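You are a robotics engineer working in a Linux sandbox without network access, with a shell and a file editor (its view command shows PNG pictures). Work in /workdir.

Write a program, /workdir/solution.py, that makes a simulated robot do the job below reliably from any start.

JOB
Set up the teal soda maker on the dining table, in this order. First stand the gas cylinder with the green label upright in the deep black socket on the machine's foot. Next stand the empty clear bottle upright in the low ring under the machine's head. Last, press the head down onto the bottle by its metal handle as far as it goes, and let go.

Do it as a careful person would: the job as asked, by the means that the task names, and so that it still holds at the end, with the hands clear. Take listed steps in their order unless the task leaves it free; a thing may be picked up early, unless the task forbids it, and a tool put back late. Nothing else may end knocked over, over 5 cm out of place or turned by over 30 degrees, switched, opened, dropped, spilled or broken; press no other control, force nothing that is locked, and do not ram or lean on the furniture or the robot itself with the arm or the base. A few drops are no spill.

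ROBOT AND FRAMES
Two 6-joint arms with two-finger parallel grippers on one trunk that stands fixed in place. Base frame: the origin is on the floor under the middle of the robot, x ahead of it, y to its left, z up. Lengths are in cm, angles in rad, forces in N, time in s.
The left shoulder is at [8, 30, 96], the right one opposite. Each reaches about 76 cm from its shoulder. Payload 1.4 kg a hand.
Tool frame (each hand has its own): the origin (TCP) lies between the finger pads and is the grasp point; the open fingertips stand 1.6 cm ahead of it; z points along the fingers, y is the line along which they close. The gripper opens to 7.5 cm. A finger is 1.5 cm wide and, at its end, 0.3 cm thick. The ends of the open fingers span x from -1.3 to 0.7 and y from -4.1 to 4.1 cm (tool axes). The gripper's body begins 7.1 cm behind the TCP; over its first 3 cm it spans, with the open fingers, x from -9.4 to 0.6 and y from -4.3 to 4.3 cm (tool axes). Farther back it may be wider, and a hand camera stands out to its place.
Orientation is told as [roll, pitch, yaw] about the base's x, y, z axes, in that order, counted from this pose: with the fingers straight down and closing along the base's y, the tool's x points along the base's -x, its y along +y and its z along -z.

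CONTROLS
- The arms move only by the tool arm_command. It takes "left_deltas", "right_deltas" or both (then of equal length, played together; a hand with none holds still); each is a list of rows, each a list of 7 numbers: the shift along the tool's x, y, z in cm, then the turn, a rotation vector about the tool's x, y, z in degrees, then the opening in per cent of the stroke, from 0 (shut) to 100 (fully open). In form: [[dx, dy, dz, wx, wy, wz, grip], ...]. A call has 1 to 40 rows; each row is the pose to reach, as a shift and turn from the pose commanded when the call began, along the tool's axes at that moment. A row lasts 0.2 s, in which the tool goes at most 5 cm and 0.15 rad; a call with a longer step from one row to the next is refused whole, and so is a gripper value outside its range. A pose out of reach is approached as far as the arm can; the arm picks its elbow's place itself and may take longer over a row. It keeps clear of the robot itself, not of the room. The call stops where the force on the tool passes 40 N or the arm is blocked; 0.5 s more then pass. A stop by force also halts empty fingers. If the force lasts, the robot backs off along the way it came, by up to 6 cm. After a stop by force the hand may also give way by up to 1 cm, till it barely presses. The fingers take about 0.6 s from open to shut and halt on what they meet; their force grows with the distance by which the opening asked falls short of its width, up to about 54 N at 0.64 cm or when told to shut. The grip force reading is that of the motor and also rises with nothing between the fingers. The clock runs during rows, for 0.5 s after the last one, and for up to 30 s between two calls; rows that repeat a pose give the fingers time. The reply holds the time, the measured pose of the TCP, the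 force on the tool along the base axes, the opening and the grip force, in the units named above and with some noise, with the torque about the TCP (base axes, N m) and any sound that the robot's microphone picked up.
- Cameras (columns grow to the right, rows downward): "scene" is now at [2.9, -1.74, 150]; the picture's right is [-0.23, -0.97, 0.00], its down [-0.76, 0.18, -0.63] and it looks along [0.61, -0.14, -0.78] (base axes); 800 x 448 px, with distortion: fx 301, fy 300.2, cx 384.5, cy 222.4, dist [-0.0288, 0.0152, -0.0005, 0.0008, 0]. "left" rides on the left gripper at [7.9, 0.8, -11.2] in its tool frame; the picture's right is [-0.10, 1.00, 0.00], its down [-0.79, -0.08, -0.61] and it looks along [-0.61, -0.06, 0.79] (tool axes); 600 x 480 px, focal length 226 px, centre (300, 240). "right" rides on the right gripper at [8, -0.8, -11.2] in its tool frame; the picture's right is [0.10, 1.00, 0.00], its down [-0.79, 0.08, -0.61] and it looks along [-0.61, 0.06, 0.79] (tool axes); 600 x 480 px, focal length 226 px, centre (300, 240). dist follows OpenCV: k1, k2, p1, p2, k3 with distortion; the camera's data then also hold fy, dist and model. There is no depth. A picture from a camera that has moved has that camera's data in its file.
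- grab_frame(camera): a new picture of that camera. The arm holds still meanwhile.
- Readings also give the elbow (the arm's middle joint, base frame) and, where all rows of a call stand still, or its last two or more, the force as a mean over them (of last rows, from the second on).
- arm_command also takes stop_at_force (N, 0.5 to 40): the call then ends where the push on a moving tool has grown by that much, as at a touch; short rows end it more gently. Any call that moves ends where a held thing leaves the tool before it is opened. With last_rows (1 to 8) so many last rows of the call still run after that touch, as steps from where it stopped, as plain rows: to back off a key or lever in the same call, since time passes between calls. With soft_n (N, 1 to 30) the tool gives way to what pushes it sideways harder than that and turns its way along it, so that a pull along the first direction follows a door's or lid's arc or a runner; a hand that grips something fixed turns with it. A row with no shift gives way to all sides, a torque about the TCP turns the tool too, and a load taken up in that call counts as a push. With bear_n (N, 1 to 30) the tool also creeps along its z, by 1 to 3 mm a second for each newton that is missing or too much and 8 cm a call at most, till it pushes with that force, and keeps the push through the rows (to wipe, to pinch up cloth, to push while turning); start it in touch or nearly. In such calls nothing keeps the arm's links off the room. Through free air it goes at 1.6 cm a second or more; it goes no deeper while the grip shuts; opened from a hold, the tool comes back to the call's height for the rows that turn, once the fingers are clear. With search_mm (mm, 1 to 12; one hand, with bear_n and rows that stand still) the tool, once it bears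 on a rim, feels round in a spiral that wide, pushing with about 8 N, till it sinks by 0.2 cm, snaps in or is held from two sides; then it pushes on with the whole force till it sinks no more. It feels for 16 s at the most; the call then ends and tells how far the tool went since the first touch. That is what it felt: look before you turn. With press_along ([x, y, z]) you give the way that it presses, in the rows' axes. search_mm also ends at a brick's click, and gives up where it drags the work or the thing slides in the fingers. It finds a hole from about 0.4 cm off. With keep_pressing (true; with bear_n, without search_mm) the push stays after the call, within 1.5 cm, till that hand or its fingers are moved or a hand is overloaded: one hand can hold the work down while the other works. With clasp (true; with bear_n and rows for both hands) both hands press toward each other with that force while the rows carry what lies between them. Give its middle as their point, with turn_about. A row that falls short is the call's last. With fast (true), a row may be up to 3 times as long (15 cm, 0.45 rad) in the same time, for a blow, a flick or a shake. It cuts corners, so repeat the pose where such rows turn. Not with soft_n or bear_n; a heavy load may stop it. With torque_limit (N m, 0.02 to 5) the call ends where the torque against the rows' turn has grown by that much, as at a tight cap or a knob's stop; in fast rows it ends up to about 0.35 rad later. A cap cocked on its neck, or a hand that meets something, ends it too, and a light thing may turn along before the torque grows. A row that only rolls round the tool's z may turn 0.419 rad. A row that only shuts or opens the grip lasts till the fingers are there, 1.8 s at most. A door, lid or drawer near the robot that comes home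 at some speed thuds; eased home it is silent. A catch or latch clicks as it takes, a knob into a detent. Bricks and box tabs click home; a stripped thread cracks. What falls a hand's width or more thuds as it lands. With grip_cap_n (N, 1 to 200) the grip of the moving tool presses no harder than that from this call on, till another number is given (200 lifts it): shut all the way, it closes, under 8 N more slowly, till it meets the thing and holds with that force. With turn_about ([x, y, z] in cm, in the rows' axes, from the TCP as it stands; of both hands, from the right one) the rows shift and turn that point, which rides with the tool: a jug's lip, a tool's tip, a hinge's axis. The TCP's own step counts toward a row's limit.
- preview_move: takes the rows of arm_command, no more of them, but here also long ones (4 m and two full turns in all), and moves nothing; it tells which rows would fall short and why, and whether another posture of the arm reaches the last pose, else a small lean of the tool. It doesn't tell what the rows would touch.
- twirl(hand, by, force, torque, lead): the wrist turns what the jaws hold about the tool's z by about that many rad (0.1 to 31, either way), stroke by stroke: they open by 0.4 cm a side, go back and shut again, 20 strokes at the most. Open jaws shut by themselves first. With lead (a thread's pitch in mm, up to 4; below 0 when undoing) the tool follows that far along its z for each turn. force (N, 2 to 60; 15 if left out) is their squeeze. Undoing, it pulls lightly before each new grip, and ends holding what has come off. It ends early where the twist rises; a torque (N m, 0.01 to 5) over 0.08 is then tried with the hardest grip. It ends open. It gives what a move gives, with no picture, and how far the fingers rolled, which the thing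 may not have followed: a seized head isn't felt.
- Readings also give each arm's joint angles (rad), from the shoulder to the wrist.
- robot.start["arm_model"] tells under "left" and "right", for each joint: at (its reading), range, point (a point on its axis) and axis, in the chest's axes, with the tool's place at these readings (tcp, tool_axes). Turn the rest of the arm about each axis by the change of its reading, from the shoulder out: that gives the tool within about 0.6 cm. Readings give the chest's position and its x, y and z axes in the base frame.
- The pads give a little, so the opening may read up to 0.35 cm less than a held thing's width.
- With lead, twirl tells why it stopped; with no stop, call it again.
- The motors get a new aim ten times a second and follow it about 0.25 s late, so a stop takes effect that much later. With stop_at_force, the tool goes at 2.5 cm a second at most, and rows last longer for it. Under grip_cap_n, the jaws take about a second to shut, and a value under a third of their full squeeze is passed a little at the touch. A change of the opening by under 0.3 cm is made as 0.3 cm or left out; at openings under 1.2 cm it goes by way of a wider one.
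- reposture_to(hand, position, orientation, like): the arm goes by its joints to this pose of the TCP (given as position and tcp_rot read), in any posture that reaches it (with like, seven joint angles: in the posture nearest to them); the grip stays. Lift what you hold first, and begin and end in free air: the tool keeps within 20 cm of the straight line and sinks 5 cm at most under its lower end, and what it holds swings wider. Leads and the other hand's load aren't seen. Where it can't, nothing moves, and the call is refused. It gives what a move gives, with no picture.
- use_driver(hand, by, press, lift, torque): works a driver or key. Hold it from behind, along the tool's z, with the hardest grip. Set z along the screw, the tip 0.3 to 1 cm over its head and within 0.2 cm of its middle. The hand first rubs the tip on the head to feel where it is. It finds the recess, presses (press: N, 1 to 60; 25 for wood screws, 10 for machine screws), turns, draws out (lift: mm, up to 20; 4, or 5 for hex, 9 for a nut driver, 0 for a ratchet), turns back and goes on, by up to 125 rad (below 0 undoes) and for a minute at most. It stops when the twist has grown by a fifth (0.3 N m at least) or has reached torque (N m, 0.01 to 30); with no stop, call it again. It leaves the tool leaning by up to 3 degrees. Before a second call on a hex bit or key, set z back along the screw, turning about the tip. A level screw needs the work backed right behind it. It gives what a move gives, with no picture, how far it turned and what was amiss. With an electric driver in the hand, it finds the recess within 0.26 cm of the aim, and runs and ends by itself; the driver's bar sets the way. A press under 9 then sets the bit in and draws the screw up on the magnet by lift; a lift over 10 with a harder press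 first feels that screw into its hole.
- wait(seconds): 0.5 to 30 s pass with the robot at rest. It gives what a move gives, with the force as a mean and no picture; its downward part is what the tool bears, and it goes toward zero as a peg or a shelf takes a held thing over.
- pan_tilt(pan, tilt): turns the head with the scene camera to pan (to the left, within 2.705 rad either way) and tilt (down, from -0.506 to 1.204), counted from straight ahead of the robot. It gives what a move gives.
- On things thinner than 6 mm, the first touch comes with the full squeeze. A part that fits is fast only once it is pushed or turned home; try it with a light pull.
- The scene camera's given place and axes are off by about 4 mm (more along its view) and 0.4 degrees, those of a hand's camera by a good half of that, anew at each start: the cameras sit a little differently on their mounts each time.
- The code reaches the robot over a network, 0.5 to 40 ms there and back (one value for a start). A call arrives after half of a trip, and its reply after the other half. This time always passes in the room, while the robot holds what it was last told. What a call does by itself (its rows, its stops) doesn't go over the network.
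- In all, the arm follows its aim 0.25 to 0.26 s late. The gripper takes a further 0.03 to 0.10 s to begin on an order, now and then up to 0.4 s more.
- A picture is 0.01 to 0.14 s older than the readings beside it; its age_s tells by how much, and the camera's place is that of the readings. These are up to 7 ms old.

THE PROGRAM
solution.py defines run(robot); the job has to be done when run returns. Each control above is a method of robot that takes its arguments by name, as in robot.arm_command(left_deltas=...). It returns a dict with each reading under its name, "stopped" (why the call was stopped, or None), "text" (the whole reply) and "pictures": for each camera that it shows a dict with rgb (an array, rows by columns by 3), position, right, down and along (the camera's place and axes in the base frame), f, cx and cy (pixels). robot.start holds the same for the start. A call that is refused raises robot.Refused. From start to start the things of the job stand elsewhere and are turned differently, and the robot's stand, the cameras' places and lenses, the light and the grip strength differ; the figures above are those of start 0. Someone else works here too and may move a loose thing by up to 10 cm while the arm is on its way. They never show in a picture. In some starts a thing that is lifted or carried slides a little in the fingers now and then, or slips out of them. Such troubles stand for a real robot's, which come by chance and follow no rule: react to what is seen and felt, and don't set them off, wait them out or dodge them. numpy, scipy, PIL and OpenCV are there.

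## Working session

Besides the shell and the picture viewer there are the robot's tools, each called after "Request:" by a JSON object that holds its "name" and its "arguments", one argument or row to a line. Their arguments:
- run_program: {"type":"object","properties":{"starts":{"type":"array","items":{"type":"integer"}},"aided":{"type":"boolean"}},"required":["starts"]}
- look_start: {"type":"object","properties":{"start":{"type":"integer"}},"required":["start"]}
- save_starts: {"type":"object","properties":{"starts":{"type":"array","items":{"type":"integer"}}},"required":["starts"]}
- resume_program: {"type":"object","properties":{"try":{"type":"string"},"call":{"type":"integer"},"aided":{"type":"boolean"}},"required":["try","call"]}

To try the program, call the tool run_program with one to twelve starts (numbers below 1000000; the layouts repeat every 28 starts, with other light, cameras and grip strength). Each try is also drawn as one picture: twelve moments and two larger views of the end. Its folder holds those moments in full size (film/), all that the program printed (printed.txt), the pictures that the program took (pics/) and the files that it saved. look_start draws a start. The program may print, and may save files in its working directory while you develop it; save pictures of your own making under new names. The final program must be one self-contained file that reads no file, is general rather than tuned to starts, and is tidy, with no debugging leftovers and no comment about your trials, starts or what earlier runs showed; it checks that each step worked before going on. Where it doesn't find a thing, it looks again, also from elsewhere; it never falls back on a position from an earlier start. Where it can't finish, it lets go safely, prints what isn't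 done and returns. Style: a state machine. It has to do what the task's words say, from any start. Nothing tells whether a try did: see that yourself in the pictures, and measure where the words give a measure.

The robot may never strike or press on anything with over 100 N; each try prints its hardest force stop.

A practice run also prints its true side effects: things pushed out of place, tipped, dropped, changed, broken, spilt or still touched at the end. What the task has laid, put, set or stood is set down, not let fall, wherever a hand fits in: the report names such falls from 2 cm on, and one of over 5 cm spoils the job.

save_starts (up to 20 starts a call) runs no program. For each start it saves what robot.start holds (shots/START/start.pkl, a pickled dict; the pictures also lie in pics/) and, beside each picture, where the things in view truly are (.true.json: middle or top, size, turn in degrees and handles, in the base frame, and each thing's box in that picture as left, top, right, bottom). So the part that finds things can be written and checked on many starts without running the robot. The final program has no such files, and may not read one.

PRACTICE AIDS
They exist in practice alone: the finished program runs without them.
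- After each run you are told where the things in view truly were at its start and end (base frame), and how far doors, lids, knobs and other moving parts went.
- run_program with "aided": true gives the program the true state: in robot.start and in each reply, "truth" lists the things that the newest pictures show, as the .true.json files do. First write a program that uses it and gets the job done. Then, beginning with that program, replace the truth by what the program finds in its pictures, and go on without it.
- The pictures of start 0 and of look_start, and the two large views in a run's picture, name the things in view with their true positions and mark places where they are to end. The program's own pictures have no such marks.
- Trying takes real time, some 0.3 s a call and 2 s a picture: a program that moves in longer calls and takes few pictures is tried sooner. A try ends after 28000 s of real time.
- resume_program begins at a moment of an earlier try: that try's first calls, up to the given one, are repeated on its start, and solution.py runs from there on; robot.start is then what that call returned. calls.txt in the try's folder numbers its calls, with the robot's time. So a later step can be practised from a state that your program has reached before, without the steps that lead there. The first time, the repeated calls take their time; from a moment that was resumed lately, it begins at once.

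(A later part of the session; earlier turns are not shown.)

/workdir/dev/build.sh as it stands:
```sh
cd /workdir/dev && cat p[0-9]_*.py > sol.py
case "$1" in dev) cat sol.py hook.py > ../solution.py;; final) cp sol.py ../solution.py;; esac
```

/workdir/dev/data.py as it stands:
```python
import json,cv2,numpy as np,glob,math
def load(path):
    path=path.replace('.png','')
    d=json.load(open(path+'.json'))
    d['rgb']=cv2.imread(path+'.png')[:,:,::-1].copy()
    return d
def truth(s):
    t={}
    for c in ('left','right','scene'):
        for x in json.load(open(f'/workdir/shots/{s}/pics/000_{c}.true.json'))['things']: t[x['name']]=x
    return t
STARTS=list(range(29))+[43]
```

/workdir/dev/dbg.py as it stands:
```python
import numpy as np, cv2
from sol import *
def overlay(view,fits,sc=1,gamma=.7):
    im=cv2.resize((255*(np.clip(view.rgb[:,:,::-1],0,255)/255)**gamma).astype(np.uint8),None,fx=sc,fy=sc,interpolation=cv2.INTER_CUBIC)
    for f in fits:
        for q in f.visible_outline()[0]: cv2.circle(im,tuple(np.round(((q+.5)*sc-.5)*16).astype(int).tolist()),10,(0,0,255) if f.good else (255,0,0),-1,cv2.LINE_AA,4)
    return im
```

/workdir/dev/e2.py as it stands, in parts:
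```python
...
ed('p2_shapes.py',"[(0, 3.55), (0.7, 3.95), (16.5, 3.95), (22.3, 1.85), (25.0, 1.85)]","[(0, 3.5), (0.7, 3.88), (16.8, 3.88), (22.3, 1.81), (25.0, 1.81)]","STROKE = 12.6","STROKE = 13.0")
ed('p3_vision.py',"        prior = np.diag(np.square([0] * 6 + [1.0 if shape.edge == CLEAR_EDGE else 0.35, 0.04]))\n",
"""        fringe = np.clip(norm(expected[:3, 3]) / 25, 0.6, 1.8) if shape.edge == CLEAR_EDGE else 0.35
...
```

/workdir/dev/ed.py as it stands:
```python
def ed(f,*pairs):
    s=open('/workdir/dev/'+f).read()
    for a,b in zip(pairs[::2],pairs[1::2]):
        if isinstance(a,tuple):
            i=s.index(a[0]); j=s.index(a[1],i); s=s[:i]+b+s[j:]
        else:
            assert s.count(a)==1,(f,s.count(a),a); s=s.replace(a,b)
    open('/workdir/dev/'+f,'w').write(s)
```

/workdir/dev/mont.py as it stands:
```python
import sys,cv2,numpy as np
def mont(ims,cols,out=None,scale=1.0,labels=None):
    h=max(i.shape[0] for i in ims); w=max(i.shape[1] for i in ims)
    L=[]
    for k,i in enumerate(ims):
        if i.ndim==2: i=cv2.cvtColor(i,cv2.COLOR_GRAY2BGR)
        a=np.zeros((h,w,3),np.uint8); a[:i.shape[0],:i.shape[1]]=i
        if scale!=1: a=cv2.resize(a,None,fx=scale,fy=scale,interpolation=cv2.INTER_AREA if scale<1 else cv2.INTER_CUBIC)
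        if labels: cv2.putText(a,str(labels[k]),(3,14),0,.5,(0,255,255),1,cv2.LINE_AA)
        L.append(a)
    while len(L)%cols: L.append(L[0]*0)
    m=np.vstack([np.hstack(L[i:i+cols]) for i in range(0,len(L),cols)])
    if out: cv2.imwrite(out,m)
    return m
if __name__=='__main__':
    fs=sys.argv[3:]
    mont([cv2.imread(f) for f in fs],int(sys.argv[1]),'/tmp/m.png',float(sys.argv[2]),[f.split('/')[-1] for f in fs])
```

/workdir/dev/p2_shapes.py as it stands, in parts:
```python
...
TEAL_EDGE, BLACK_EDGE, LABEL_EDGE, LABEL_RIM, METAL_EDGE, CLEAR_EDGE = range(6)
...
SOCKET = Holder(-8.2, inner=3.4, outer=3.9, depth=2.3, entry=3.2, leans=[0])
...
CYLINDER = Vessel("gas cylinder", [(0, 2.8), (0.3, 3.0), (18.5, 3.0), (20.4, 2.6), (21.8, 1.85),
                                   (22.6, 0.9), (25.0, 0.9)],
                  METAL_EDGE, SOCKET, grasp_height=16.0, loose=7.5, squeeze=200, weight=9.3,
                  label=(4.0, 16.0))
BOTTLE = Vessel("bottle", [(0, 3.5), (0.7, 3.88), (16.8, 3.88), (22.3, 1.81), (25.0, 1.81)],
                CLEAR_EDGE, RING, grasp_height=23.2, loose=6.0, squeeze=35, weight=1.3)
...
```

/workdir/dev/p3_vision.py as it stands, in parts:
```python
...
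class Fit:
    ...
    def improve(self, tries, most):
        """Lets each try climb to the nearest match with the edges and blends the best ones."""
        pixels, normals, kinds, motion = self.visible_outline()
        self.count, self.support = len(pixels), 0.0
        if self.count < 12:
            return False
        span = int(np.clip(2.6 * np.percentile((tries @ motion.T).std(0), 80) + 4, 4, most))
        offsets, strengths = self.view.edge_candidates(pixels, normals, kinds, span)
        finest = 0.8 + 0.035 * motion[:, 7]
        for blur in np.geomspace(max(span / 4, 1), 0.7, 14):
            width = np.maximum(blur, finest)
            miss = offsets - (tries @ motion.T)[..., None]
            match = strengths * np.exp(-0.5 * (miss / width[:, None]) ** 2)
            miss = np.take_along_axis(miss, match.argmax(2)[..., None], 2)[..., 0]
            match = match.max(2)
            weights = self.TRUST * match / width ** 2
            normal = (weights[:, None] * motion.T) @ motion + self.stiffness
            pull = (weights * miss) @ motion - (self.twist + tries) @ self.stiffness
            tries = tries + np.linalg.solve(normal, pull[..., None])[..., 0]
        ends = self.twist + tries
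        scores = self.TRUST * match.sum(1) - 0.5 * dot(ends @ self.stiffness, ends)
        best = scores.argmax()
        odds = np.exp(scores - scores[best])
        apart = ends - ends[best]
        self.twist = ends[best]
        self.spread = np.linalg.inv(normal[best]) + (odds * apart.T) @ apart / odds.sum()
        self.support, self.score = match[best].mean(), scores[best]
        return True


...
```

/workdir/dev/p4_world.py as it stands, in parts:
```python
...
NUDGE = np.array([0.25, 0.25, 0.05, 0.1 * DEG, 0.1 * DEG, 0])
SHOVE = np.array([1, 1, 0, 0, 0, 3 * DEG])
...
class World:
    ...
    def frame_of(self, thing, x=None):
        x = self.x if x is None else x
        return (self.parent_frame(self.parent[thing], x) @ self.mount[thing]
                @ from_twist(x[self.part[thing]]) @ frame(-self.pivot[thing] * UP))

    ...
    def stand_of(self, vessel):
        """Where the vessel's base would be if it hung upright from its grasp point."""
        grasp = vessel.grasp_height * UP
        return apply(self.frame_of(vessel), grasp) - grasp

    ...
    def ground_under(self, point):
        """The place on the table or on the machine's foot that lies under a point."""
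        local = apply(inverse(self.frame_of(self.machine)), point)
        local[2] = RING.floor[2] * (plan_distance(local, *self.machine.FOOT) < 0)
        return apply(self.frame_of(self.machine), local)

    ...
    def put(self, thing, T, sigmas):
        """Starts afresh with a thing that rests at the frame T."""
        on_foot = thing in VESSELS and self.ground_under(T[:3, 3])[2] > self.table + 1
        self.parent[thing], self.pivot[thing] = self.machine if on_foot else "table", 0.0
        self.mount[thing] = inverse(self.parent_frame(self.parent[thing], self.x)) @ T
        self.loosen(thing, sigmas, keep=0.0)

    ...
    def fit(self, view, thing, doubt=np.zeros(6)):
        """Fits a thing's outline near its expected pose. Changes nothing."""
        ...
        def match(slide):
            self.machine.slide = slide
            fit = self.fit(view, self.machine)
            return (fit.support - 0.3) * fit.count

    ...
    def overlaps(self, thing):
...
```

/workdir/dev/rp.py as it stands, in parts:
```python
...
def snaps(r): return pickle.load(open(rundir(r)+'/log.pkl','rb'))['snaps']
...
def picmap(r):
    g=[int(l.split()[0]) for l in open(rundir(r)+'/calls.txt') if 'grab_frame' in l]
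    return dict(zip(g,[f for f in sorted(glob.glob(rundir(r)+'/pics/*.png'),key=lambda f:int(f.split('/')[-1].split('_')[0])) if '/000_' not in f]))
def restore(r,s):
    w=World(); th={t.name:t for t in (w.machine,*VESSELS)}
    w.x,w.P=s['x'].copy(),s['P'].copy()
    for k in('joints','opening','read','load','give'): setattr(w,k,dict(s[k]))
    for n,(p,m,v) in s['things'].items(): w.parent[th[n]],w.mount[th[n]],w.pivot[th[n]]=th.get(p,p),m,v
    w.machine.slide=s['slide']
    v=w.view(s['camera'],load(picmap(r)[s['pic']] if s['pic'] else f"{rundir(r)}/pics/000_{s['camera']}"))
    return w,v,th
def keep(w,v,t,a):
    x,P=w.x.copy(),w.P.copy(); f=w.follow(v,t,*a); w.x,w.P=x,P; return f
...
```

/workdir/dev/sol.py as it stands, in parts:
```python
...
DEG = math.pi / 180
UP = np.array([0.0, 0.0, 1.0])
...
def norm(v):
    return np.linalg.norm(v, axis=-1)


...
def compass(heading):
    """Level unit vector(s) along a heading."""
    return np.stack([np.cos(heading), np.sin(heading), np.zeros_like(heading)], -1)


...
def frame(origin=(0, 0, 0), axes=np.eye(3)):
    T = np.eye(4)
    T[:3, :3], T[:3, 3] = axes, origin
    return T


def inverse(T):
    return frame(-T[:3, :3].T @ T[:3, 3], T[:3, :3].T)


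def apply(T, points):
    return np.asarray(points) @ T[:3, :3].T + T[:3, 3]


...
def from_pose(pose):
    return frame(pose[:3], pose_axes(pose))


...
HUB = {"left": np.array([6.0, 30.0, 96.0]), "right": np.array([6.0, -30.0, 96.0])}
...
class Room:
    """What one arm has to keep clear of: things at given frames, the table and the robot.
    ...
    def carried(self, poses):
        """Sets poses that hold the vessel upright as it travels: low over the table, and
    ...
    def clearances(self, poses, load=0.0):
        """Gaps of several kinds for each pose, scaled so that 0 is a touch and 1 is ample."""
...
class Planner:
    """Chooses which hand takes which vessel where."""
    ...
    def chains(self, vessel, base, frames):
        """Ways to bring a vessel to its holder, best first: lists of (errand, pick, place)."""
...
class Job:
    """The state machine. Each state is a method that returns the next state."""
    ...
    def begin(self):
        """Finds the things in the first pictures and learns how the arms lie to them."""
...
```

```bash
cd /workdir/dev && cat > t13.py <<'EOF'
from dbg import *
import pickle,time,sys
np.set_printoptions(precision=2,suppress=True,linewidth=200)
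s=int(sys.argv[1])
d=pickle.load(open(f'../shots/{s}/start.pkl','rb'))
class R: start=d; Refused=KeyError
j=Job(R); j.begin(); w=j.world; M=w.frame_of(w.machine)
P=Planner(w,j.spots); base=w.stand_of(CYLINDER)
print(M[:3,3],math.atan2(M[1,0],M[0,0])/DEG,base, norm(base[:2]-HUB['right'][:2]), norm(base[:2]-HUB['left'][:2]), w.stand_of(BOTTLE))
for legs in P.chains(CYLINDER,base,{})[:7]:
    print('chain')
    for e,pick,place in legs:
        v=e.vessel; in_hand = inverse(from_pose(pick)) @ frame(pick[:3] - v.grasp_height * UP)
        room = Room(w, e.side, {}, v.grasp_width, (v, in_hand), False)
        ends=np.array([pick,place])
        print('  ',e.side,round(e.dip/DEG),e.short,e.spot,pick[:3],pick[3]/DEG,place[3]/DEG, 'short',norm(pick[:2]-base[:2]))
        print(room.clearances(room.carried(ends),v.weight))
EOF
python t13.py 13
```

```text
[63.22 -3.77 76.21] 0.358676050569686 [ 82.03 -17.82  76.21] 77.00373539229581 89.81886023222137 [ 38.26 -11.83  76.21]
chain
   right -8 0.7 None [ 81.34 -17.93  92.21] 9.104371715263097 -19.391511256171675 short 0.699999999999993
[[ 1.67  1.52  1.41  2.16 13.94  1.85  6.39  0.21]
 [ 0.5   1.76  2.63  2.93  9.58  0.52  2.67  8.13]]
chain
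   right -8 0.0 [55.02 13.12 76.3 ] [ 81.34 -17.93  92.21] 9.104371715263097 21.333216843727673 short 0.699999999999993
[[ 1.67  1.52  1.41  2.16 13.94  1.85  6.39  0.21]
 [ 5.8   2.22  1.63  2.66 11.07  2.16  4.39  5.78]]
   left 15 0.0 None [55.02 13.12 92.3 ] -19.00353428563764 -64.60048984265973 short 41.066523420453315
[[ 5.46  4.35  2.63  3.19  6.57  1.85  9.69 12.6 ]
 [ 0.68  1.69  3.48  2.9   9.16  0.39 11.84  5.74]]
chain
   right -8 0.0 [64.02 13.12 76.3 ] [ 81.34 -17.93  92.21] 9.104371715263097 16.617999052355557 short 0.699999999999993
[[ 1.67  1.52  1.41  2.16 13.94  1.85  6.39  0.21]
 [ 4.49  2.01  1.63  2.1  13.12  2.15  8.56  1.76]]
   left 15 0.0 None [64.02 13.12 92.3 ] -16.221900296709915 -64.60048984265973 short 35.79622522915646
[[ 4.94  3.42  2.63  2.91  8.73  1.84 12.06  7.37]
 [ 0.68  1.69  3.48  2.9   9.16  0.39 11.84  5.74]]
chain
   right -8 0.0 [49.02 19.12 76.3 ] [ 81.34 -17.93  92.21] 9.104371715263097 48.78489781235206 short 0.699999999999993
[[ 1.67  1.52  1.41  2.16 13.94  1.85  6.39  0.21]
 [ 7.35  3.09  1.63  2.72 10.7   3.95  3.74  6.59]]
   left 15 0.0 None [49.02 19.12 92.3 ] -14.198021689597965 -64.60048984265973 short 49.53565411865479
[[ 7.53  5.81  2.63  3.33  4.69  3.38  8.44 17.33]
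 [ 0.68  1.69  3.48  2.9   9.16  0.39 11.84  5.74]]
chain
   right -8 0.0 [55.02 13.12 76.3 ] [ 81.34 -17.93  92.21] 9.104371715263097 21.333216843727673 short 0.699999999999993
[[ 1.67  1.52  1.41  2.16 13.94  1.85  6.39  0.21]
 [ 5.8   2.22  1.63  2.66 11.07  2.16  4.39  5.78]]
   right 15 0.7 None [55.02 13.12 92.3 ] 41.33321684372767 -34.391511256171675 short 41.066523420453315
[[ 4.99  2.31  3.07  3.06 11.63  2.16 14.66  4.6 ]
 [ 0.61  1.89  3.94  2.99 11.61  0.57  2.6   2.26]]
chain
   right -8 0.0 [ 70.03 -19.88  76.3 ] [ 81.34 -17.93  92.21] 9.104371715263097 8.981825734090629 short 0.699999999999993
[[ 1.67  1.52  1.41  2.16 13.94  1.85  6.39  0.21]
 [ 2.44  2.06  1.41  2.99 10.56  1.96  3.77  6.63]]
   right 15 0.7 None [ 70.03 -19.88  92.3 ] 8.981825734090629 -34.391511256171675 short 12.180693701630426
[[ 2.42  1.96  1.53  3.2  11.49  1.96 14.62  4.7 ]
 [ 0.61  1.89  3.94  2.99 11.61  0.57  2.6   2.26]]
chain
   right -8 0.0 [49.02 19.12 76.3 ] [ 81.34 -17.93  92.21] 9.104371715263097 48.78489781235206 short 0.699999999999993
[[ 1.67  1.52  1.41  2.16 13.94  1.85  6.39  0.21]
 [ 7.35  3.09  1.63  2.72 10.7   3.95  3.74  6.59]]
   right 15 0.7 None [49.02 19.12 92.3 ] 48.78489781235206 -34.391511256171675 short 49.53565411865479
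[[ 8.35  3.92  3.07  2.52 11.63  3.95 14.6   4.66]
 [ 0.61  1.89  3.94  2.99 11.61  0.57  2.6   2.26]]
```

```bash
cd /workdir/dev && cat rp.py | head -60; python rp.py 013_start17 2 1 179 213; ls ../runs/013_start17 ../runs/013_start17/pics | head -30
```

```text
# replay of single fits from a run: python3 rp.py run cols scale pic...
from dbg import *
from mont import mont
from data import load
import pickle,sys,glob
np.set_printoptions(precision=2,suppress=True,linewidth=200)
def rundir(r): return glob.glob(f'/workdir/runs/{r}')[0]
def snaps(r): return pickle.load(open(rundir(r)+'/log.pkl','rb'))['snaps']
import functools
@functools.lru_cache(None)
def picmap(r):
    g=[int(l.split()[0]) for l in open(rundir(r)+'/calls.txt') if 'grab_frame' in l]
    return dict(zip(g,[f for f in sorted(glob.glob(rundir(r)+'/pics/*.png'),key=lambda f:int(f.split('/')[-1].split('_')[0])) if '/000_' not in f]))
def restore(r,s):
    w=World(); th={t.name:t for t in (w.machine,*VESSELS)}
    w.x,w.P=s['x'].copy(),s['P'].copy()
    for k in('joints','opening','read','load','give'): setattr(w,k,dict(s[k]))
    for n,(p,m,v) in s['things'].items(): w.parent[th[n]],w.mount[th[n]],w.pivot[th[n]]=th.get(p,p),m,v
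    w.machine.slide=s['slide']
    v=w.view(s['camera'],load(picmap(r)[s['pic']] if s['pic'] else f"{rundir(r)}/pics/000_{s['camera']}"))
    return w,v,th
def keep(w,v,t,a):
    x,P=w.x.copy(),w.P.copy(); f=w.follow(v,t,*a); w.x,w.P=x,P; return f
if __name__=='__main__':
    r=sys.argv[1]; S=snaps(r); ims=[]; lab=[]
    for p in map(int,sys.argv[4:]):
        ss=[s for s in S if s['pic']==p]; fs=[]
        for s in ss:
            w,v,th=restore(r,s); fs.append(keep(w,v,th[s['thing']],s['args']))
        ims.append(overlay(v,fs,float(sys.argv[3]))); lab.append(f'{p} '+' '.join('%.2f/%d'%(f.support,f.count) for f in fs))
    mont(ims,int(sys.argv[2]),'/tmp/m.png',1,lab)
../runs/013_start17:
calls.txt
film
film.png
log.pkl
log.txt
pics
printed.txt
solution.py

../runs/013_start17/pics:
000_left.json
000_left.png
000_right.json
000_right.png
000_scene.json
000_scene.png
004_scene.json
004_scene.png
011_left.json
011_left.png
014_left.json
014_left.png
019_left.json
019_left.png
023_left.json
023_left.png
034_left.json
034_left.png
036_scene.json
```

View /tmp/m.png

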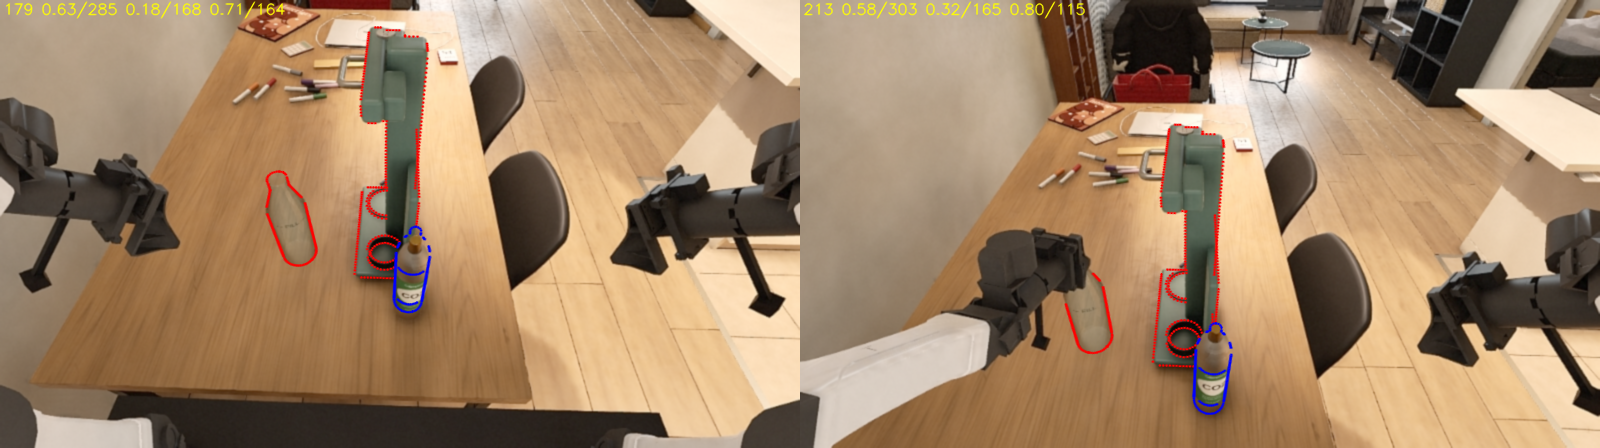

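```bash
cd /workdir/dev && cat t8.py; ./lg 013_start17 168 181; python - <<'EOF'
from rp import *
r='013_start17'; ims=[]
for p in (174,179,213):
    f=picmap(r).get(p)
    print(p,f)
    if f:
        im=cv2.imread(f); y0=200 if p<200 else 300; ims.append(cv2.resize(im[y0:y0+140,350:470],None,fx=5,fy=5,interpolation=cv2.INTER_CUBIC))
cv2.imwrite('/tmp/m.png',np.hstack(ims))
EOF
```

```text
# support of real and phantom seated vessels
from rp import *
import collections
res=collections.defaultdict(list)
for r in ['007_start0']+[f'008_start{k}' for k in range(1,8)]:
    S=snaps(r); seen=set()
    for s in S:
        if s['pic'] in seen or not s['pic'] or s['state'] not in('survey','let_go','check_head','reach_handle','approach'): continue
        seen.add(s['pic']); s=[a for a in S if a['pic']==s['pic']][-1]
        w,v,th=restore(r,s); M=w.frame_of(w.machine); tm=s['truth']['soda maker']
        for ves,name in((CYLINDER,'gas cylinder'),(BOTTLE,'soda bottle')):
            c=np.array(s['truth'][name]['centre']); real=norm(c-[tm['centre'][0]+ves.holder.floor[0],tm['centre'][1],90.7])<1.2
            if w.parent.get(ves) in SIDES: continue
            x,P,old=w.x.copy(),w.P.copy(),(dict(w.parent),dict(w.mount),dict(w.pivot))
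            w.put(ves,frame(apply(M,ves.holder.floor)),NUDGE); f=w.fit(v,ves)
            w.x,w.P=x,P; w.parent,w.mount,w.pivot=old
            if f.count>=25: res[ves.name,v.camera,s['state'] if v.camera!='scene' else '',bool(real)].append('%d/%d'%(100*f.support,f.count))
for k in sorted(res): print(k,' '.join(res[k][:24]))
 m 168 r 3 [39.4 -10.5 95.7] err [0.1 0.02 0.03] b9.3 w 5.92 Fz -13.8 T [-18.4 -11.5 1.7] 2
 m 169 r 3 [39. -8.6 96.6] err [0. 0.02 -0.15] b9.3 w 5.92 Fz -9.2 T [-18.9 -9.4 2.6] 2
 m 170 r 3 [38.7 -6.5 97.7] err [-0.02 0.06 0.09] b9.3 w 5.92 Fz -11.0 T [-19.2 -7.4 3.7] 2
 m 171 r 3 [38.4 -4.7 98.6] err [-0.01 -0.03 0.31] b9.3 w 5.92 Fz -8.3 T [-19.5 -5.6 4.6] 2
 !! 172 stopped in row 3 (right hand): the held thing left the tool; the commanded pose is now the measured one]
right joints allow a turn about the tool's z of: [1.92, -2.094]
chest position: [-0.0, 0.01, 95.99]
chest axes: [[1.0, 0.0, 0.0], [0.0, 1.0, 0.0], [0.0, 0.0, 1.0]]
head pan, tilt: [0.031, 0.902]
stopped in row 3 (right hand): the held thing left the tool; the commanded pose is now the measured one
 m 172 r 3 [39.8 -1.2 106.2] err [1.64 1.5 7.83] b9.3 w 0.0 Fz -0.1 T [-20.1 -5.3 0.] 0
 XX Setback('the gas cylinder left the right hand')
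== recover call 172 t 232.9
 m 173 r 4 [39.8 -1.2 106.2] err [0.03 -0.05 -0.04] b0.0 w 7.5 Fz -0.1 T [-20.1 -5.3 0.] 0
 fit 0.65/223 d0.2 175 scene mac [57.28 1.79 76.12] 0.4
 fit 0.38/44 d2.1 175 scene gas table [-18.14 -5.28 -0.] tilt [-0.08 -0.05] ERR [1.94 0.01 -0.] tt 0
 fit 0.70/164 d0.1 175 scene bot table [-6.82 20.05 0.02] tilt [-0.1 -0.15] ERR [0.26 0.12 0.02] tt 0
 m 176 r 19 [35. -36.3 104.8] err [-0.07 0.07 -0.23] b0.0 w 7.5 Fz -3.1 T [-20.1 -5.3 0.] 0
== survey call 176 t 240.9
 fit 0.63/285 d0.4 179 scene mac [57.24 1.84 76.12] 0.4
 BAD 0.18/168 d0.4 179 scene gas table [-18.1 -5.28 -0.01] tilt [-0.08 -0.05] ERR [1.98 0. -0.01] tt 0
 search gas cylinder unknown
 fit 0.71/164 d0.1 179 scene bot table [-6.78 20.05 0.02] tilt [-0.11 -0.16] ERR [0.29 0.11 0.02] tt 0
174 None
179 /workdir/runs/013_start17/pics/207_scene.png
213 /workdir/runs/013_start17/pics/243_scene.png
```

View /tmp/m.png

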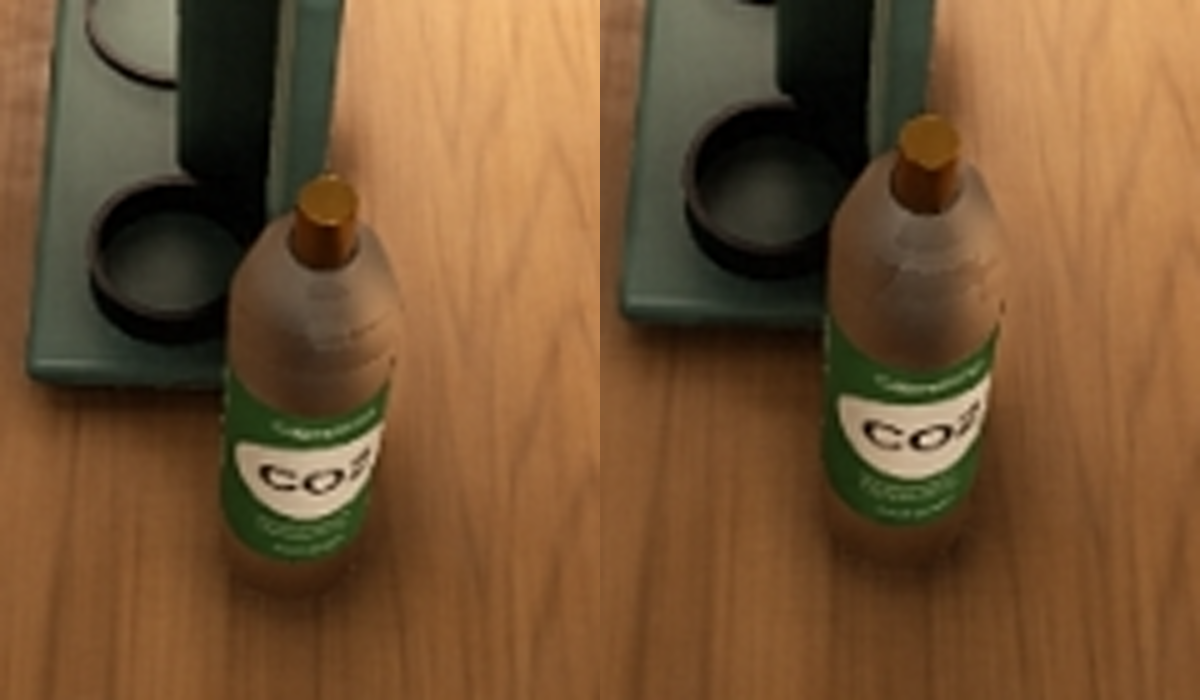

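```bash
cd /workdir/runs && for d in 0*_start*; do [ -f $d/log.txt ] && awk -v d=$d '/== lift/{t=$6;c=$4} /^ +m /{last=$0} /left the tool/&&/!!/{s=last; sub(/.* Fz/,"",s); print d,"lift call",c,"slip call",$2,s}' $d/log.txt; done; ls -d 0*_start* | wc -l; grep -l "== lift" */log.txt | wc -l
```

```text
008_start5 lift call 145 slip call 152  -4.3 T [-8.1 20.3  3.7] 0
008_start6 lift call 143 slip call 145  -3.4 T [-3.8 19.1  0.1] 0
012_start6 lift call 77 slip call 79  -11.2 T [ 18.8 -14.    0. ] 1
013_start10 lift call 22 slip call 24  -4.6 T [-25.   -8.6   1.2] 1
013_start10 lift call 105 slip call 108  -3.5 T [ 18.3 -14.2   0. ] 1
013_start10 lift call 268 slip call 277  -2.7 T [ 1.2 19.7  1.9] 1
013_start17 lift call 78 slip call 88  -9.3 T [ 18.7 -14.1   2.4] 0
013_start17 lift call 112 slip call 114  -9.5 T [ 17.5 -14.6   0. ] 0
013_start17 lift call 138 slip call 172  -8.3 T [-19.5  -5.6   4.6] 2
013_start19 lift call 81 slip call 90  -12.3 T [ 18.5 -14.1   1.6] 0
35
24
```

```bash
cd /workdir/dev && for x in "008_start5 145 153" "008_start6 141 146" "012_start6 75 80" "013_start10 20 25" "013_start10 103 109" "013_start10 268 278" "013_start17 76 89" "013_start17 110 115" "013_start19 81 91"; do set -- $x; echo "--- $1"; ./lg $1 $2 $3 | grep -E '^ ?m |==' | sed 's/ err \[[^]]*\]//' ; done | cut -c1-110; head -5 ../runs/013_start17/calls.txt | cut -c1-200
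```

```text
--- 008_start5
 m 145 l 3 [49.8 21.4 98.8] b0.0 w 3.76 Fz 0.7 T [-8.4 20.3 0.] 0
== lift call 145 t 164.7
 m 146 l 8 [49.9 21.4 99.1] b1.2 w 3.76 Fz -1.6 T [-8.1 20.3 0.2] 1
 m 147 l 5 [49.9 21.4 102.4] b1.3 w 3.76 Fz -6.1 T [-8.1 20.3 3.5] 1
 m 148 l 1 [49.9 21.5 102.4] b1.3 w 3.76 Fz -3.3 T [-8.1 20.3 3.5] 1
== carry call 149 t 169.1
 m 151 l 1 [50.1 21.4 102.6] b1.3 w 3.76 Fz -4.3 T [-8.1 20.3 3.7] 0
 m 152 l 5 [53.4 16.9 103.3] b1.3 w 0.88 Fz 0.4 T [-6.4 17.6 0.] 0
== recover call 152 t 172.7
 m 153 l 4 [53.4 16.8 103.3] b0.0 w 7.46 Fz -0.3 T [-6.4 17.6 0.] 0
--- 008_start6
 m 141 l 1 [53.9 15.2 100.5] b0.0 w 7.51 Fz -0.3 T [-3.8 19.3 0.] 0
 m 142 l 4 [54. 15.3 100.6] b0.0 w 3.67 Fz -2.2 T [-3.8 19.1 0.] 0
 m 143 l 3 [53.9 15.2 100.6] b0.0 w 3.67 Fz 0.3 T [-3.8 19.1 0.] 0
== lift call 143 t 158.2
 m 144 l 8 [53.9 15.2 100.8] b1.2 w 3.67 Fz -3.4 T [-3.8 19.1 0.1] 0
 m 145 l 5 [54.1 15.3 105.2] b1.3 w 0.0 Fz 0.4 T [-3.7 18.7 0.] 0
== recover call 145 t 162.8
 m 146 l 4 [54.1 15.3 105.2] b0.0 w 7.51 Fz -1.5 T [-3.7 18.7 0.] 0
--- 012_start6
 m 75 r 4 [77.1 -17.6 92.4] b0.0 w 6.02 Fz 1.3 T [18.9 -14. 0.] 0
 m 76 r 3 [77.1 -17.7 92.4] b0.0 w 5.92 Fz 1.0 T [18.9 -14. 0.] 0
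 m 77 r 8 [77.2 -17.6 93.] b8.4 w 5.92 Fz -7.9 T [18.9 -14. 0.] 0
== lift call 77 t 105.2
 m 78 r 4 [77. -17.6 93.2] b9.3 w 5.92 Fz -11.2 T [18.8 -14. 0.] 1
 m 79 r 4 [77.4 -17.6 110.9] b9.3 w 0.0 Fz -0.5 T [18.5 -14. 0.] 0
== recover call 79 t 108.5
 m 80 r 4 [77.4 -17.6 110.9] b0.0 w 7.51 Fz 0.0 T [18.5 -14. 0.] 0
--- 013_start10
 m 20 l 4 [31.9 -8.7 101.9] b0.0 w 3.68 Fz 0.1 T [-25.2 -8.4 0.] 1
 m 21 l 3 [31.9 -8.7 101.9] b0.0 w 3.62 Fz -0.1 T [-25.2 -8.4 0.] 1
 m 22 l 8 [31.9 -8.7 102.] b1.2 w 3.62 Fz -1.7 T [-25.2 -8.4 0.1] 1
== lift call 22 t 37.6
 m 23 l 4 [32. -8.8 103.2] b1.3 w 3.62 Fz -4.6 T [-25. -8.6 1.2] 1
 m 24 l 4 [32. -9. 105.] b1.3 w 0.0 Fz 0.1 T [-25. -8.6 0.] 0
== recover call 24 t 41.6
 m 25 l 4 [32.1 -8.9 105.] b0.0 w 6.0 Fz -0.2 T [-25. -8.6 0.] 0
--- 013_start10
 m 103 r 4 [76. -13.3 92.5] b0.0 w 6.0 Fz 0.0 T [18.9 -14. 0.] 0
 m 104 r 3 [76. -13.3 92.5] b0.0 w 5.95 Fz 1.1 T [18.9 -14. 0.] 0
 m 105 r 8 [76.1 -13.3 93.] b8.4 w 5.95 Fz -6.7 T [18.9 -14. 0.] 0
== lift call 105 t 148.0
 m 106 r 4 [75.9 -13.3 93.3] b9.3 w 5.95 Fz -11.4 T [18.8 -14.1 0.] 0
 m 107 r 4 [76.6 -13.1 103.8] b9.3 w 6.0 Fz -3.5 T [18.3 -14.2 0.] 1
 m 108 r 4 [76.5 -13.2 109.9] b9.3 w 0.0 Fz -0.7 T [18.1 -14.1 0.] 0
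== recover call 108 t 151.6
 m 109 r 4 [76.5 -13.1 109.9] b0.0 w 7.5 Fz 1.0 T [18.1 -14.1 0.] 0
--- 013_start10
 m 268 l 8 [57.6 24.1 102.2] b1.2 w 3.65 Fz -1.5 T [0.5 23.3 0.2] 1
== lift call 268 t 346.9
 m 269 l 4 [57.9 24. 103.2] b1.3 w 3.65 Fz -4.1 T [0.8 23.2 1.1] 1
 m 270 l 4 [57.8 24. 104.4] b1.3 w 3.62 Fz -3.2 T [0.8 23.2 0.] 1
== carry call 272 t 350.5
 m 275 l 4 [57. 24.1 106.] b1.3 w 3.62 Fz -2.0 T [0.1 23.3 1.6] 0
 m 276 l 4 [57.9 20.4 106.2] b1.3 w 3.62 Fz -2.7 T [1.2 19.7 1.9] 1
 m 277 l 3 [59.1 17.8 106.8] b1.3 w 0.0 Fz 0.5 T [1.9 19. 0.] 0
== recover call 277 t 357.0
 m 278 l 4 [59.1 17.8 106.8] b0.0 w 6.0 Fz -0.4 T [1.9 19.1 0.] 0
--- 013_start17
 m 76 r 4 [76.4 -13.5 91.9] b0.0 w 6.03 Fz 0.4 T [18.9 -14. 0.] 0
 m 77 r 3 [76.4 -13.5 91.9] b0.0 w 5.95 Fz 0.9 T [18.9 -14. 0.] 0
 m 78 r 8 [76.6 -13.4 92.4] b8.4 w 5.95 Fz -6.5 T [18.9 -14. 0.] 0
== lift call 78 t 109.4
 m 79 r 4 [76.6 -13.5 92.6] b9.3 w 5.95 Fz -9.3 T [18.9 -14. 0.] 0
 m 80 r 4 [76.1 -13.5 93.] b9.3 w 5.95 Fz -11.5 T [18.4 -14.1 0.4] 1
 m 81 r 4 [76. -13.6 94.] b9.3 w 5.95 Fz -11.6 T [18.4 -14.1 1.3] 1
 m 82 r 4 [76.2 -13.5 94.5] b9.3 w 5.95 Fz -13.2 T [18.5 -14.1 1.9] 0
== carry call 84 t 115.9
 m 87 r 4 [76.4 -13.6 95.] b9.3 w 5.95 Fz -9.3 T [18.7 -14.1 2.4] 0
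 m 88 r 4 [72.3 -12.8 108.7] b9.3 w 0.0 Fz -0.4 T [17.4 -14.5 0.] 0
== recover call 88 t 121.9
 m 89 r 4 [72.3 -12.8 108.7] b0.0 w 7.5 Fz -0.9 T [17.4 -14.5 0.] 0
--- 013_start17
 m 110 r 4 [75. -14. 91.7] b0.0 w 6.01 Fz 0.3 T [17.4 -14.5 0.] 0
 m 111 r 3 [75. -13.9 91.7] b0.0 w 5.92 Fz 0.9 T [17.4 -14.5 0.] 0
 m 112 r 8 [75.1 -14. 92.2] b8.4 w 5.92 Fz -7.2 T [17.5 -14.5 0.] 0
== lift call 112 t 156.0
 m 113 r 4 [75.1 -13.9 92.3] b9.3 w 5.92 Fz -9.5 T [17.5 -14.6 0.] 0
 m 114 r 4 [75.9 -13.9 109.3] b9.3 w 0.0 Fz 0.7 T [17.3 -14.8 0.] 0
== recover call 114 t 159.4
 m 115 r 4 [75.9 -13.9 109.3] b0.0 w 7.47 Fz 0.8 T [17.3 -14.8 0.] 0
--- 013_start19
 m 81 r 8 [76.4 -18.1 93.2] b8.4 w 5.96 Fz -8.0 T [18.9 -14. 0.] 0
== lift call 81 t 112.3
 m 82 r 4 [76.4 -18.1 93.5] b9.3 w 5.96 Fz -9.4 T [19. -14. 0.] 1
 m 83 r 4 [76. -18.2 93.8] b9.3 w 5.96 Fz -13.4 T [18.4 -14.1 0.3] 1
 m 84 r 4 [76. -18.2 95.] b9.3 w 5.96 Fz -12.6 T [18.5 -14.1 1.4] 0
 m 85 r 4 [76. -18.2 95.1] b9.3 w 5.96 Fz -12.3 T [18.5 -14.1 1.6] 0
== carry call 87 t 118.6
 m 90 r 4 [77. -18.2 110.7] b9.3 w 0.0 Fz 0.7 T [18.5 -14. 0.] 0
== recover call 90 t 123.2
 m 91 r 4 [77. -18.2 110.7] b0.0 w 7.5 Fz -0.2 T [18.5 -14. 0.] 0
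1 5.4 s pan_tilt
2 6.4 s wait
3 6.5 s grab_frame
4 14.9 s arm_command
5 15.8 s arm_command
```

```bash
cd /workdir/dev && cat dbg.py | head -30; python - <<'EOF'
from ed import ed
ed('p3_vision.py',"        self.support, self.score = match[best].mean(), scores[best]\n","        self.support, self.score = match[best].mean(), scores[best]\n        self.dbg = kinds, match[best]\n")
EOF
sh build.sh dev; cat > t14.py <<'EOF'
# cylinder: support by kind, real and phantom
from rp import *
import collections, multiprocessing as mp
def one(r):
    out=[]; S=snaps(r); rng=np.random.default_rng(0)
    for s in S:
        if s['thing']!='gas cylinder' or s['count']<12: continue
        w,v,th=restore(r,s); f=keep(w,v,CYLINDER,s['args'])
        if not hasattr(f,'dbg'): continue
        par=w.parent[CYLINDER]; par='mach' if par is w.machine else 'table' if par=='table' else 'own' if par==v.camera else 'hand'
        def row(f,real):
            k,m=f.dbg; L=k!=METAL_EDGE
            return (par,'scene' if v.camera=='scene' else 'hand',real),(f.support,f.count,m[k==LABEL_EDGE].sum(),(k==LABEL_EDGE).sum(),m[k==LABEL_RIM].sum(),(k==LABEL_RIM).sum(),m[~L].sum(),(~L).sum(),r,s['pic'])
        out.append(row(f,1))
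        if par in('table','mach'):
            M=w.frame_of(w.machine); b=w.stand_of(CYLINDER)
            for k in range(2):
                if k==0 and par=='table': T,sg=frame(apply(M,SOCKET.floor)),NUDGE; p='mach'
                else: T,sg=frame(w.ground_under(b+rng.uniform(7,12)*compass(rng.uniform(0,6.28)))),1.3*SHOVE; p='table'
                w.put(CYLINDER,T,sg); f=w.fit(v,CYLINDER)
                if hasattr(f,'dbg') and f.count>=25 and not w.overlaps(CYLINDER):
                    k_,x=row(f,0); out.append(((p,)+k_[1:],x))
    return out
if __name__=='__main__':
    R=[d.split('/')[-1] for d in sorted(glob.glob('../runs/01[23]_start*'))]
    with mp.Pool(4) as p: res=sum(p.map(one,R),[])
    pickle.dump(res,open('/tmp/t14.pkl','wb'))
EOF
nproc; time OMP_NUM_THREADS=1 OPENBLAS_NUM_THREADS=1 python t14.py; python - <<'EOF'
import pickle,collections,numpy as np
np.set_printoptions(precision=2,suppress=True,linewidth=200)
res=pickle.load(open('/tmp/t14.pkl','rb')); D=collections.defaultdict(list)
for k,x in res: D[k].append(x[:8])
for k in sorted(D):
    a=np.array(D[k]); q=[0,2,10,50] if k[2] else [50,90,98,100]
    P=lambda v:np.percentile(v,q)
    print(k,len(a),'all',P(a[:,0]),'edge',P(a[:,2]/(a[:,3]+1e-9)),'rim',P(a[:,4]/(a[:,5]+1e-9)),'met',P(a[:,6]/(a[:,7]+1e-9)),'w',P((a[:,2]+a[:,4]+.2*a[:,6])/(a[:,3]+a[:,5]+.2*a[:,7])),'n',np.median(a[:,[3,5,7]],0))
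EOF
```

```text
import numpy as np, cv2
from sol import *
def overlay(view,fits,sc=1,gamma=.7):
    im=cv2.resize((255*(np.clip(view.rgb[:,:,::-1],0,255)/255)**gamma).astype(np.uint8),None,fx=sc,fy=sc,interpolation=cv2.INTER_CUBIC)
    for f in fits:
        for q in f.visible_outline()[0]: cv2.circle(im,tuple(np.round(((q+.5)*sc-.5)*16).astype(int).tolist()),10,(0,0,255) if f.good else (255,0,0),-1,cv2.LINE_AA,4)
    return im
2
('hand', 'hand', 1) 26 all [0.27 0.28 0.38 0.51] edge [0.32 0.33 0.35 0.48] rim [0.04 0.04 0.11 0.51] met [0.16 0.17 0.31 0.53] w [0.31 0.33 0.4  0.5 ] n [30. 20. 41.]
('hand', 'scene', 1) 62 all [0.11 0.17 0.25 0.42] edge [0.   0.   0.   0.41] rim [0.   0.   0.   0.52] met [0.11 0.14 0.21 0.3 ] w [0.11 0.2  0.26 0.46] n [ 9.5 11.5 51. ]
('mach', 'hand', 0) 14 all [0.05 0.14 0.18 0.18] edge [0.07 0.21 0.28 0.29] rim [0.   0.03 0.06 0.07] met [0.06 0.16 0.17 0.18] w [0.04 0.14 0.18 0.18] n [46.5 20.  14. ]
('mach', 'hand', 1) 35 all [0.33 0.35 0.38 0.45] edge [0.29 0.29 0.35 0.43] rim [0.41 0.42 0.46 0.54] met [0.2  0.23 0.25 0.4 ] w [0.34 0.36 0.41 0.47] n [60. 39. 41.]
('mach', 'scene', 0) 124 all [0.12 0.13 0.32 0.35] edge [0.18 0.21 0.54 0.6 ] rim [0.   0.01 0.02 0.02] met [0.12 0.15 0.17 0.18] w [0.12 0.14 0.46 0.5 ] n [60. 33. 62.]
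('mach', 'scene', 1) 14 all [0.28 0.28 0.29 0.33] edge [0.12 0.13 0.19 0.25] rim [0.21 0.24 0.35 0.5 ] met [0.25 0.26 0.28 0.33] w [0.26 0.26 0.28 0.32] n [45.5 17.  44. ]
('own', 'hand', 1) 66 all [0.32 0.38 0.45 0.58] edge [0.3  0.34 0.47 0.63] rim [0.   0.28 0.38 0.49] met [0.   0.   0.14 0.26] w [0.33 0.38 0.45 0.6 ] n [40. 11.  3.]
('table', 'hand', 0) 141 all [0.16 0.27 0.35 0.51] edge [0.27 0.41 0.5  0.64] rim [0.   0.16 0.25 0.37] met [0.14 0.26 0.47 0.57] w [0.18 0.3  0.36 0.51] n [60. 36. 61.]
('table', 'hand', 1) 97 all [0.35 0.38 0.47 0.56] edge [0.4  0.44 0.48 0.66] rim [0.   0.12 0.46 0.71] met [0.26 0.27 0.32 0.37] w [0.4  0.41 0.52 0.63] n [60. 19. 49.]
('table', 'scene', 0) 137 all [0.15 0.3  0.67 0.72] edge [0.21 0.55 0.72 0.79] rim [0.   0.21 0.25 0.27] met [0.16 0.33 0.59 0.6 ] w [0.14 0.32 0.7  0.77] n [60. 37. 90.]
('table', 'scene', 1) 124 all [0.18 0.3  0.32 0.5 ] edge [0.21 0.38 0.4  0.66] rim [0.   0.36 0.41 0.59] met [0.2  0.22 0.23 0.37] w [0.15 0.35 0.37 0.59] n [60. 37. 90.]
real	0m35.599s
user	1m9.420s
sys	0m0.454s
```

```bash
cd /workdir/dev && python - <<'EOF'
import pickle,collections,numpy as np
res=pickle.load(open('/tmp/t14.pkl','rb'))
for k,x in res:
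    if k[0] not in('table','mach'): continue
    w=(x[2]+2*x[4]+.25*x[6])/(x[3]+2*x[5]+.25*x[7])
    if (k[2] and w<.39) or (not k[2] and w>.27): print(k,'all %.2f/%d w %.2f edge %.2f/%d rim %.2f/%d met %.2f/%d'%(x[0],x[1],w,x[2]/(x[3]+1e-9),x[3],x[4]/(x[5]+1e-9),x[5],x[6]/(x[7]+1e-9),x[7]),x[8:])
EOF
```

```text
('mach', 'scene', 0) all 0.33/76 w 0.46 edge 0.57/30 rim 0.00/0 met 0.18/46 ('012_start15', 3)
('mach', 'scene', 0) all 0.33/76 w 0.45 edge 0.56/30 rim 0.00/0 met 0.18/46 ('012_start15', 29)
('mach', 'scene', 0) all 0.35/75 w 0.49 edge 0.60/30 rim 0.00/0 met 0.17/45 ('012_start15', 37)
('mach', 'scene', 0) all 0.31/76 w 0.43 edge 0.53/30 rim 0.00/0 met 0.17/46 ('012_start15', 60)
('mach', 'scene', 1) all 0.32/83 w 0.26 edge 0.24/30 rim 0.21/10 met 0.40/43 ('012_start15', 158)
('table', 'scene', 0) all 0.63/49 w 0.65 edge 0.65/30 rim 0.00/0 met 0.60/19 ('012_start2', 3)
('table', 'hand', 0) all 0.26/170 w 0.29 edge 0.41/60 rim 0.23/40 met 0.15/70 ('012_start2', 73)
('mach', 'hand', 1) all 0.33/140 w 0.37 edge 0.29/60 rim 0.44/39 met 0.28/41 ('012_start2', 167)
('mach', 'scene', 1) all 0.34/102 w 0.34 edge 0.21/41 rim 0.46/17 met 0.42/44 ('012_start2', 169)
('table', 'hand', 0) all 0.28/25 w 0.28 edge 0.00/0 rim 0.28/25 met 0.00/0 ('012_start2', 328)
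('table', 'hand', 1) all 0.38/53 w 0.36 edge 0.46/30 rim 0.11/6 met 0.34/17 ('012_start3', 0)
('mach', 'scene', 1) all 0.35/106 w 0.39 edge 0.28/45 rim 0.54/17 met 0.34/44 ('012_start3', 158)
('table', 'scene', 0) all 0.72/45 w 0.76 edge 0.79/30 rim 0.00/0 met 0.57/15 ('012_start6', 86)
('mach', 'scene', 1) all 0.32/70 w 0.38 edge 0.12/16 rim 0.61/10 met 0.32/44 ('012_start6', 197)
('table', 'scene', 0) all 0.62/50 w 0.65 edge 0.66/30 rim 0.00/0 met 0.58/20 ('012_start7', 3)
('mach', 'scene', 1) all 0.33/103 w 0.31 edge 0.25/42 rim 0.37/17 met 0.40/44 ('012_start7', 163)
('table', 'hand', 0) all 0.27/190 w 0.28 edge 0.44/60 rim 0.17/38 met 0.20/92 ('012_start8', 65)
('table', 'hand', 0) all 0.40/80 w 0.32 edge 0.58/30 rim 0.19/34 met 0.50/16 ('012_start8', 338)
('table', 'hand', 0) all 0.29/71 w 0.29 edge 0.33/53 rim 0.00/4 met 0.22/14 ('013_start10', 96)
('mach', 'scene', 1) all 0.34/111 w 0.38 edge 0.24/50 rim 0.59/17 met 0.35/44 ('013_start10', 246)
('table', 'hand', 0) all 0.27/189 w 0.33 edge 0.35/60 rim 0.37/38 met 0.17/91 ('013_start11', 68)
('mach', 'scene', 1) all 0.32/85 w 0.37 edge 0.18/27 rim 0.56/16 met 0.31/42 ('013_start11', 159)
('table', 'scene', 0) all 0.58/49 w 0.58 edge 0.59/30 rim 0.00/0 met 0.58/19 ('013_start12', 3)
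('table', 'hand', 0) all 0.28/169 w 0.30 edge 0.44/60 rim 0.23/38 met 0.17/71 ('013_start12', 67)
('table', 'scene', 1) all 0.33/163 w 0.38 edge 0.42/60 rim 0.40/23 met 0.24/80 ('013_start12', 119)
('table', 'scene', 0) all 0.64/51 w 0.68 edge 0.70/30 rim 0.00/0 met 0.56/21 ('013_start13', 19)
('table', 'scene', 0) all 0.64/46 w 0.68 edge 0.69/30 rim 0.00/0 met 0.55/16 ('013_start13', 22)
('table', 'scene', 0) all 0.66/40 w 0.69 edge 0.70/30 rim 0.00/0 met 0.55/10 ('013_start13', 31)
('table', 'scene', 0) all 0.63/50 w 0.66 edge 0.68/30 rim 0.00/0 met 0.55/20 ('013_start13', 76)
('table', 'scene', 0) all 0.64/51 w 0.67 edge 0.69/30 rim 0.00/0 met 0.56/21 ('013_start13', 79)
('table', 'scene', 0) all 0.64/47 w 0.67 edge 0.68/30 rim 0.00/0 met 0.58/17 ('013_start13', 88)
('table', 'hand', 1) all 0.35/192 w 0.34 edge 0.64/60 rim 0.12/39 met 0.26/93 ('013_start14', 63)
('mach', 'hand', 1) all 0.36/141 w 0.38 edge 0.34/60 rim 0.42/39 met 0.32/42 ('013_start14', 158)
('table', 'scene', 0) all 0.69/49 w 0.73 edge 0.75/30 rim 0.00/0 met 0.59/19 ('013_start16', 105)
('table', 'hand', 0) all 0.29/74 w 0.28 edge 0.34/54 rim 0.00/6 met 0.25/14 ('013_start16', 115)
('mach', 'scene', 1) all 0.29/120 w 0.34 edge 0.25/60 rim 0.55/16 met 0.25/44 ('013_start16', 192)
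('table', 'hand', 0) all 0.34/34 w 0.35 edge 0.00/0 rim 0.35/32 met 0.10/2 ('013_start16', 318)
('table', 'scene', 1) all 0.37/44 w 0.27 edge 0.39/21 rim 0.00/6 met 0.48/17 ('013_start17', 175)
('table', 'scene', 1) all 0.18/168 w 0.12 edge 0.21/60 rim 0.00/28 met 0.23/80 ('013_start17', 179)
('table', 'scene', 1) all 0.30/165 w 0.37 edge 0.38/60 rim 0.42/25 met 0.21/80 ('013_start17', 235)
('table', 'scene', 1) all 0.31/165 w 0.36 edge 0.38/60 rim 0.40/25 met 0.23/80 ('013_start17', 257)
('table', 'scene', 1) all 0.30/165 w 0.35 edge 0.37/60 rim 0.37/25 met 0.22/80 ('013_start17', 279)
('table', 'scene', 1) all 0.30/165 w 0.35 edge 0.38/60 rim 0.38/25 met 0.22/80 ('013_start17', 301)
('table', 'scene', 1) all 0.31/165 w 0.37 edge 0.40/60 rim 0.40/25 met 0.22/80 ('013_start17', 323)
('table', 'scene', 1) all 0.31/165 w 0.36 edge 0.40/60 rim 0.38/25 met 0.22/80 ('013_start17', 345)
('table', 'scene', 1) all 0.31/165 w 0.35 edge 0.37/60 rim 0.38/25 met 0.23/80 ('013_start17', 367)
('table', 'scene', 1) all 0.30/165 w 0.35 edge 0.39/60 rim 0.36/25 met 0.22/80 ('013_start17', 389)
('table', 'scene', 1) all 0.31/165 w 0.36 edge 0.39/60 rim 0.37/25 met 0.23/80 ('013_start17', 411)
('table', 'scene', 1) all 0.31/165 w 0.36 edge 0.40/60 rim 0.36/25 met 0.23/80 ('013_start17', 433)
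('table', 'scene', 1) all 0.30/165 w 0.36 edge 0.40/60 rim 0.38/25 met 0.20/80 ('013_start17', 455)
('table', 'scene', 0) all 0.70/50 w 0.74 edge 0.77/30 rim 0.00/0 met 0.59/20 ('013_start18', 3)
('table', 'scene', 1) all 0.32/162 w 0.39 edge 0.39/60 rim 0.44/24 met 0.23/78 ('013_start18', 121)
('table', 'hand', 0) all 0.27/44 w 0.27 edge 0.32/37 rim 0.00/3 met 0.02/4 ('013_start18', 142)
('table', 'hand', 0) all 0.40/109 w 0.32 edge 0.64/58 rim 0.00/29 met 0.33/22 ('013_start18', 145)
('mach', 'scene', 1) all 0.35/154 w 0.39 edge 0.42/60 rim 0.39/32 met 0.28/62 ('013_start18', 196)
('table', 'hand', 0) all 0.28/190 w 0.28 edge 0.45/60 rim 0.16/38 met 0.21/92 ('013_start19', 70)
('table', 'scene', 0) all 0.63/44 w 0.64 edge 0.65/30 rim 0.00/0 met 0.59/14 ('013_start19', 97)
('mach', 'scene', 1) all 0.30/154 w 0.33 edge 0.22/60 rim 0.44/33 met 0.30/61 ('013_start19', 208)
('table', 'hand', 0) all 0.51/43 w 0.43 edge 0.63/30 rim 0.00/7 met 0.50/6 ('013_start9', 0)
('table', 'hand', 0) all 0.27/192 w 0.30 edge 0.40/60 rim 0.25/40 met 0.20/92 ('013_start9', 66)
('mach', 'scene', 1) all 0.28/133 w 0.29 edge 0.25/60 rim 0.34/17 met 0.29/56 ('013_start9', 155)
```

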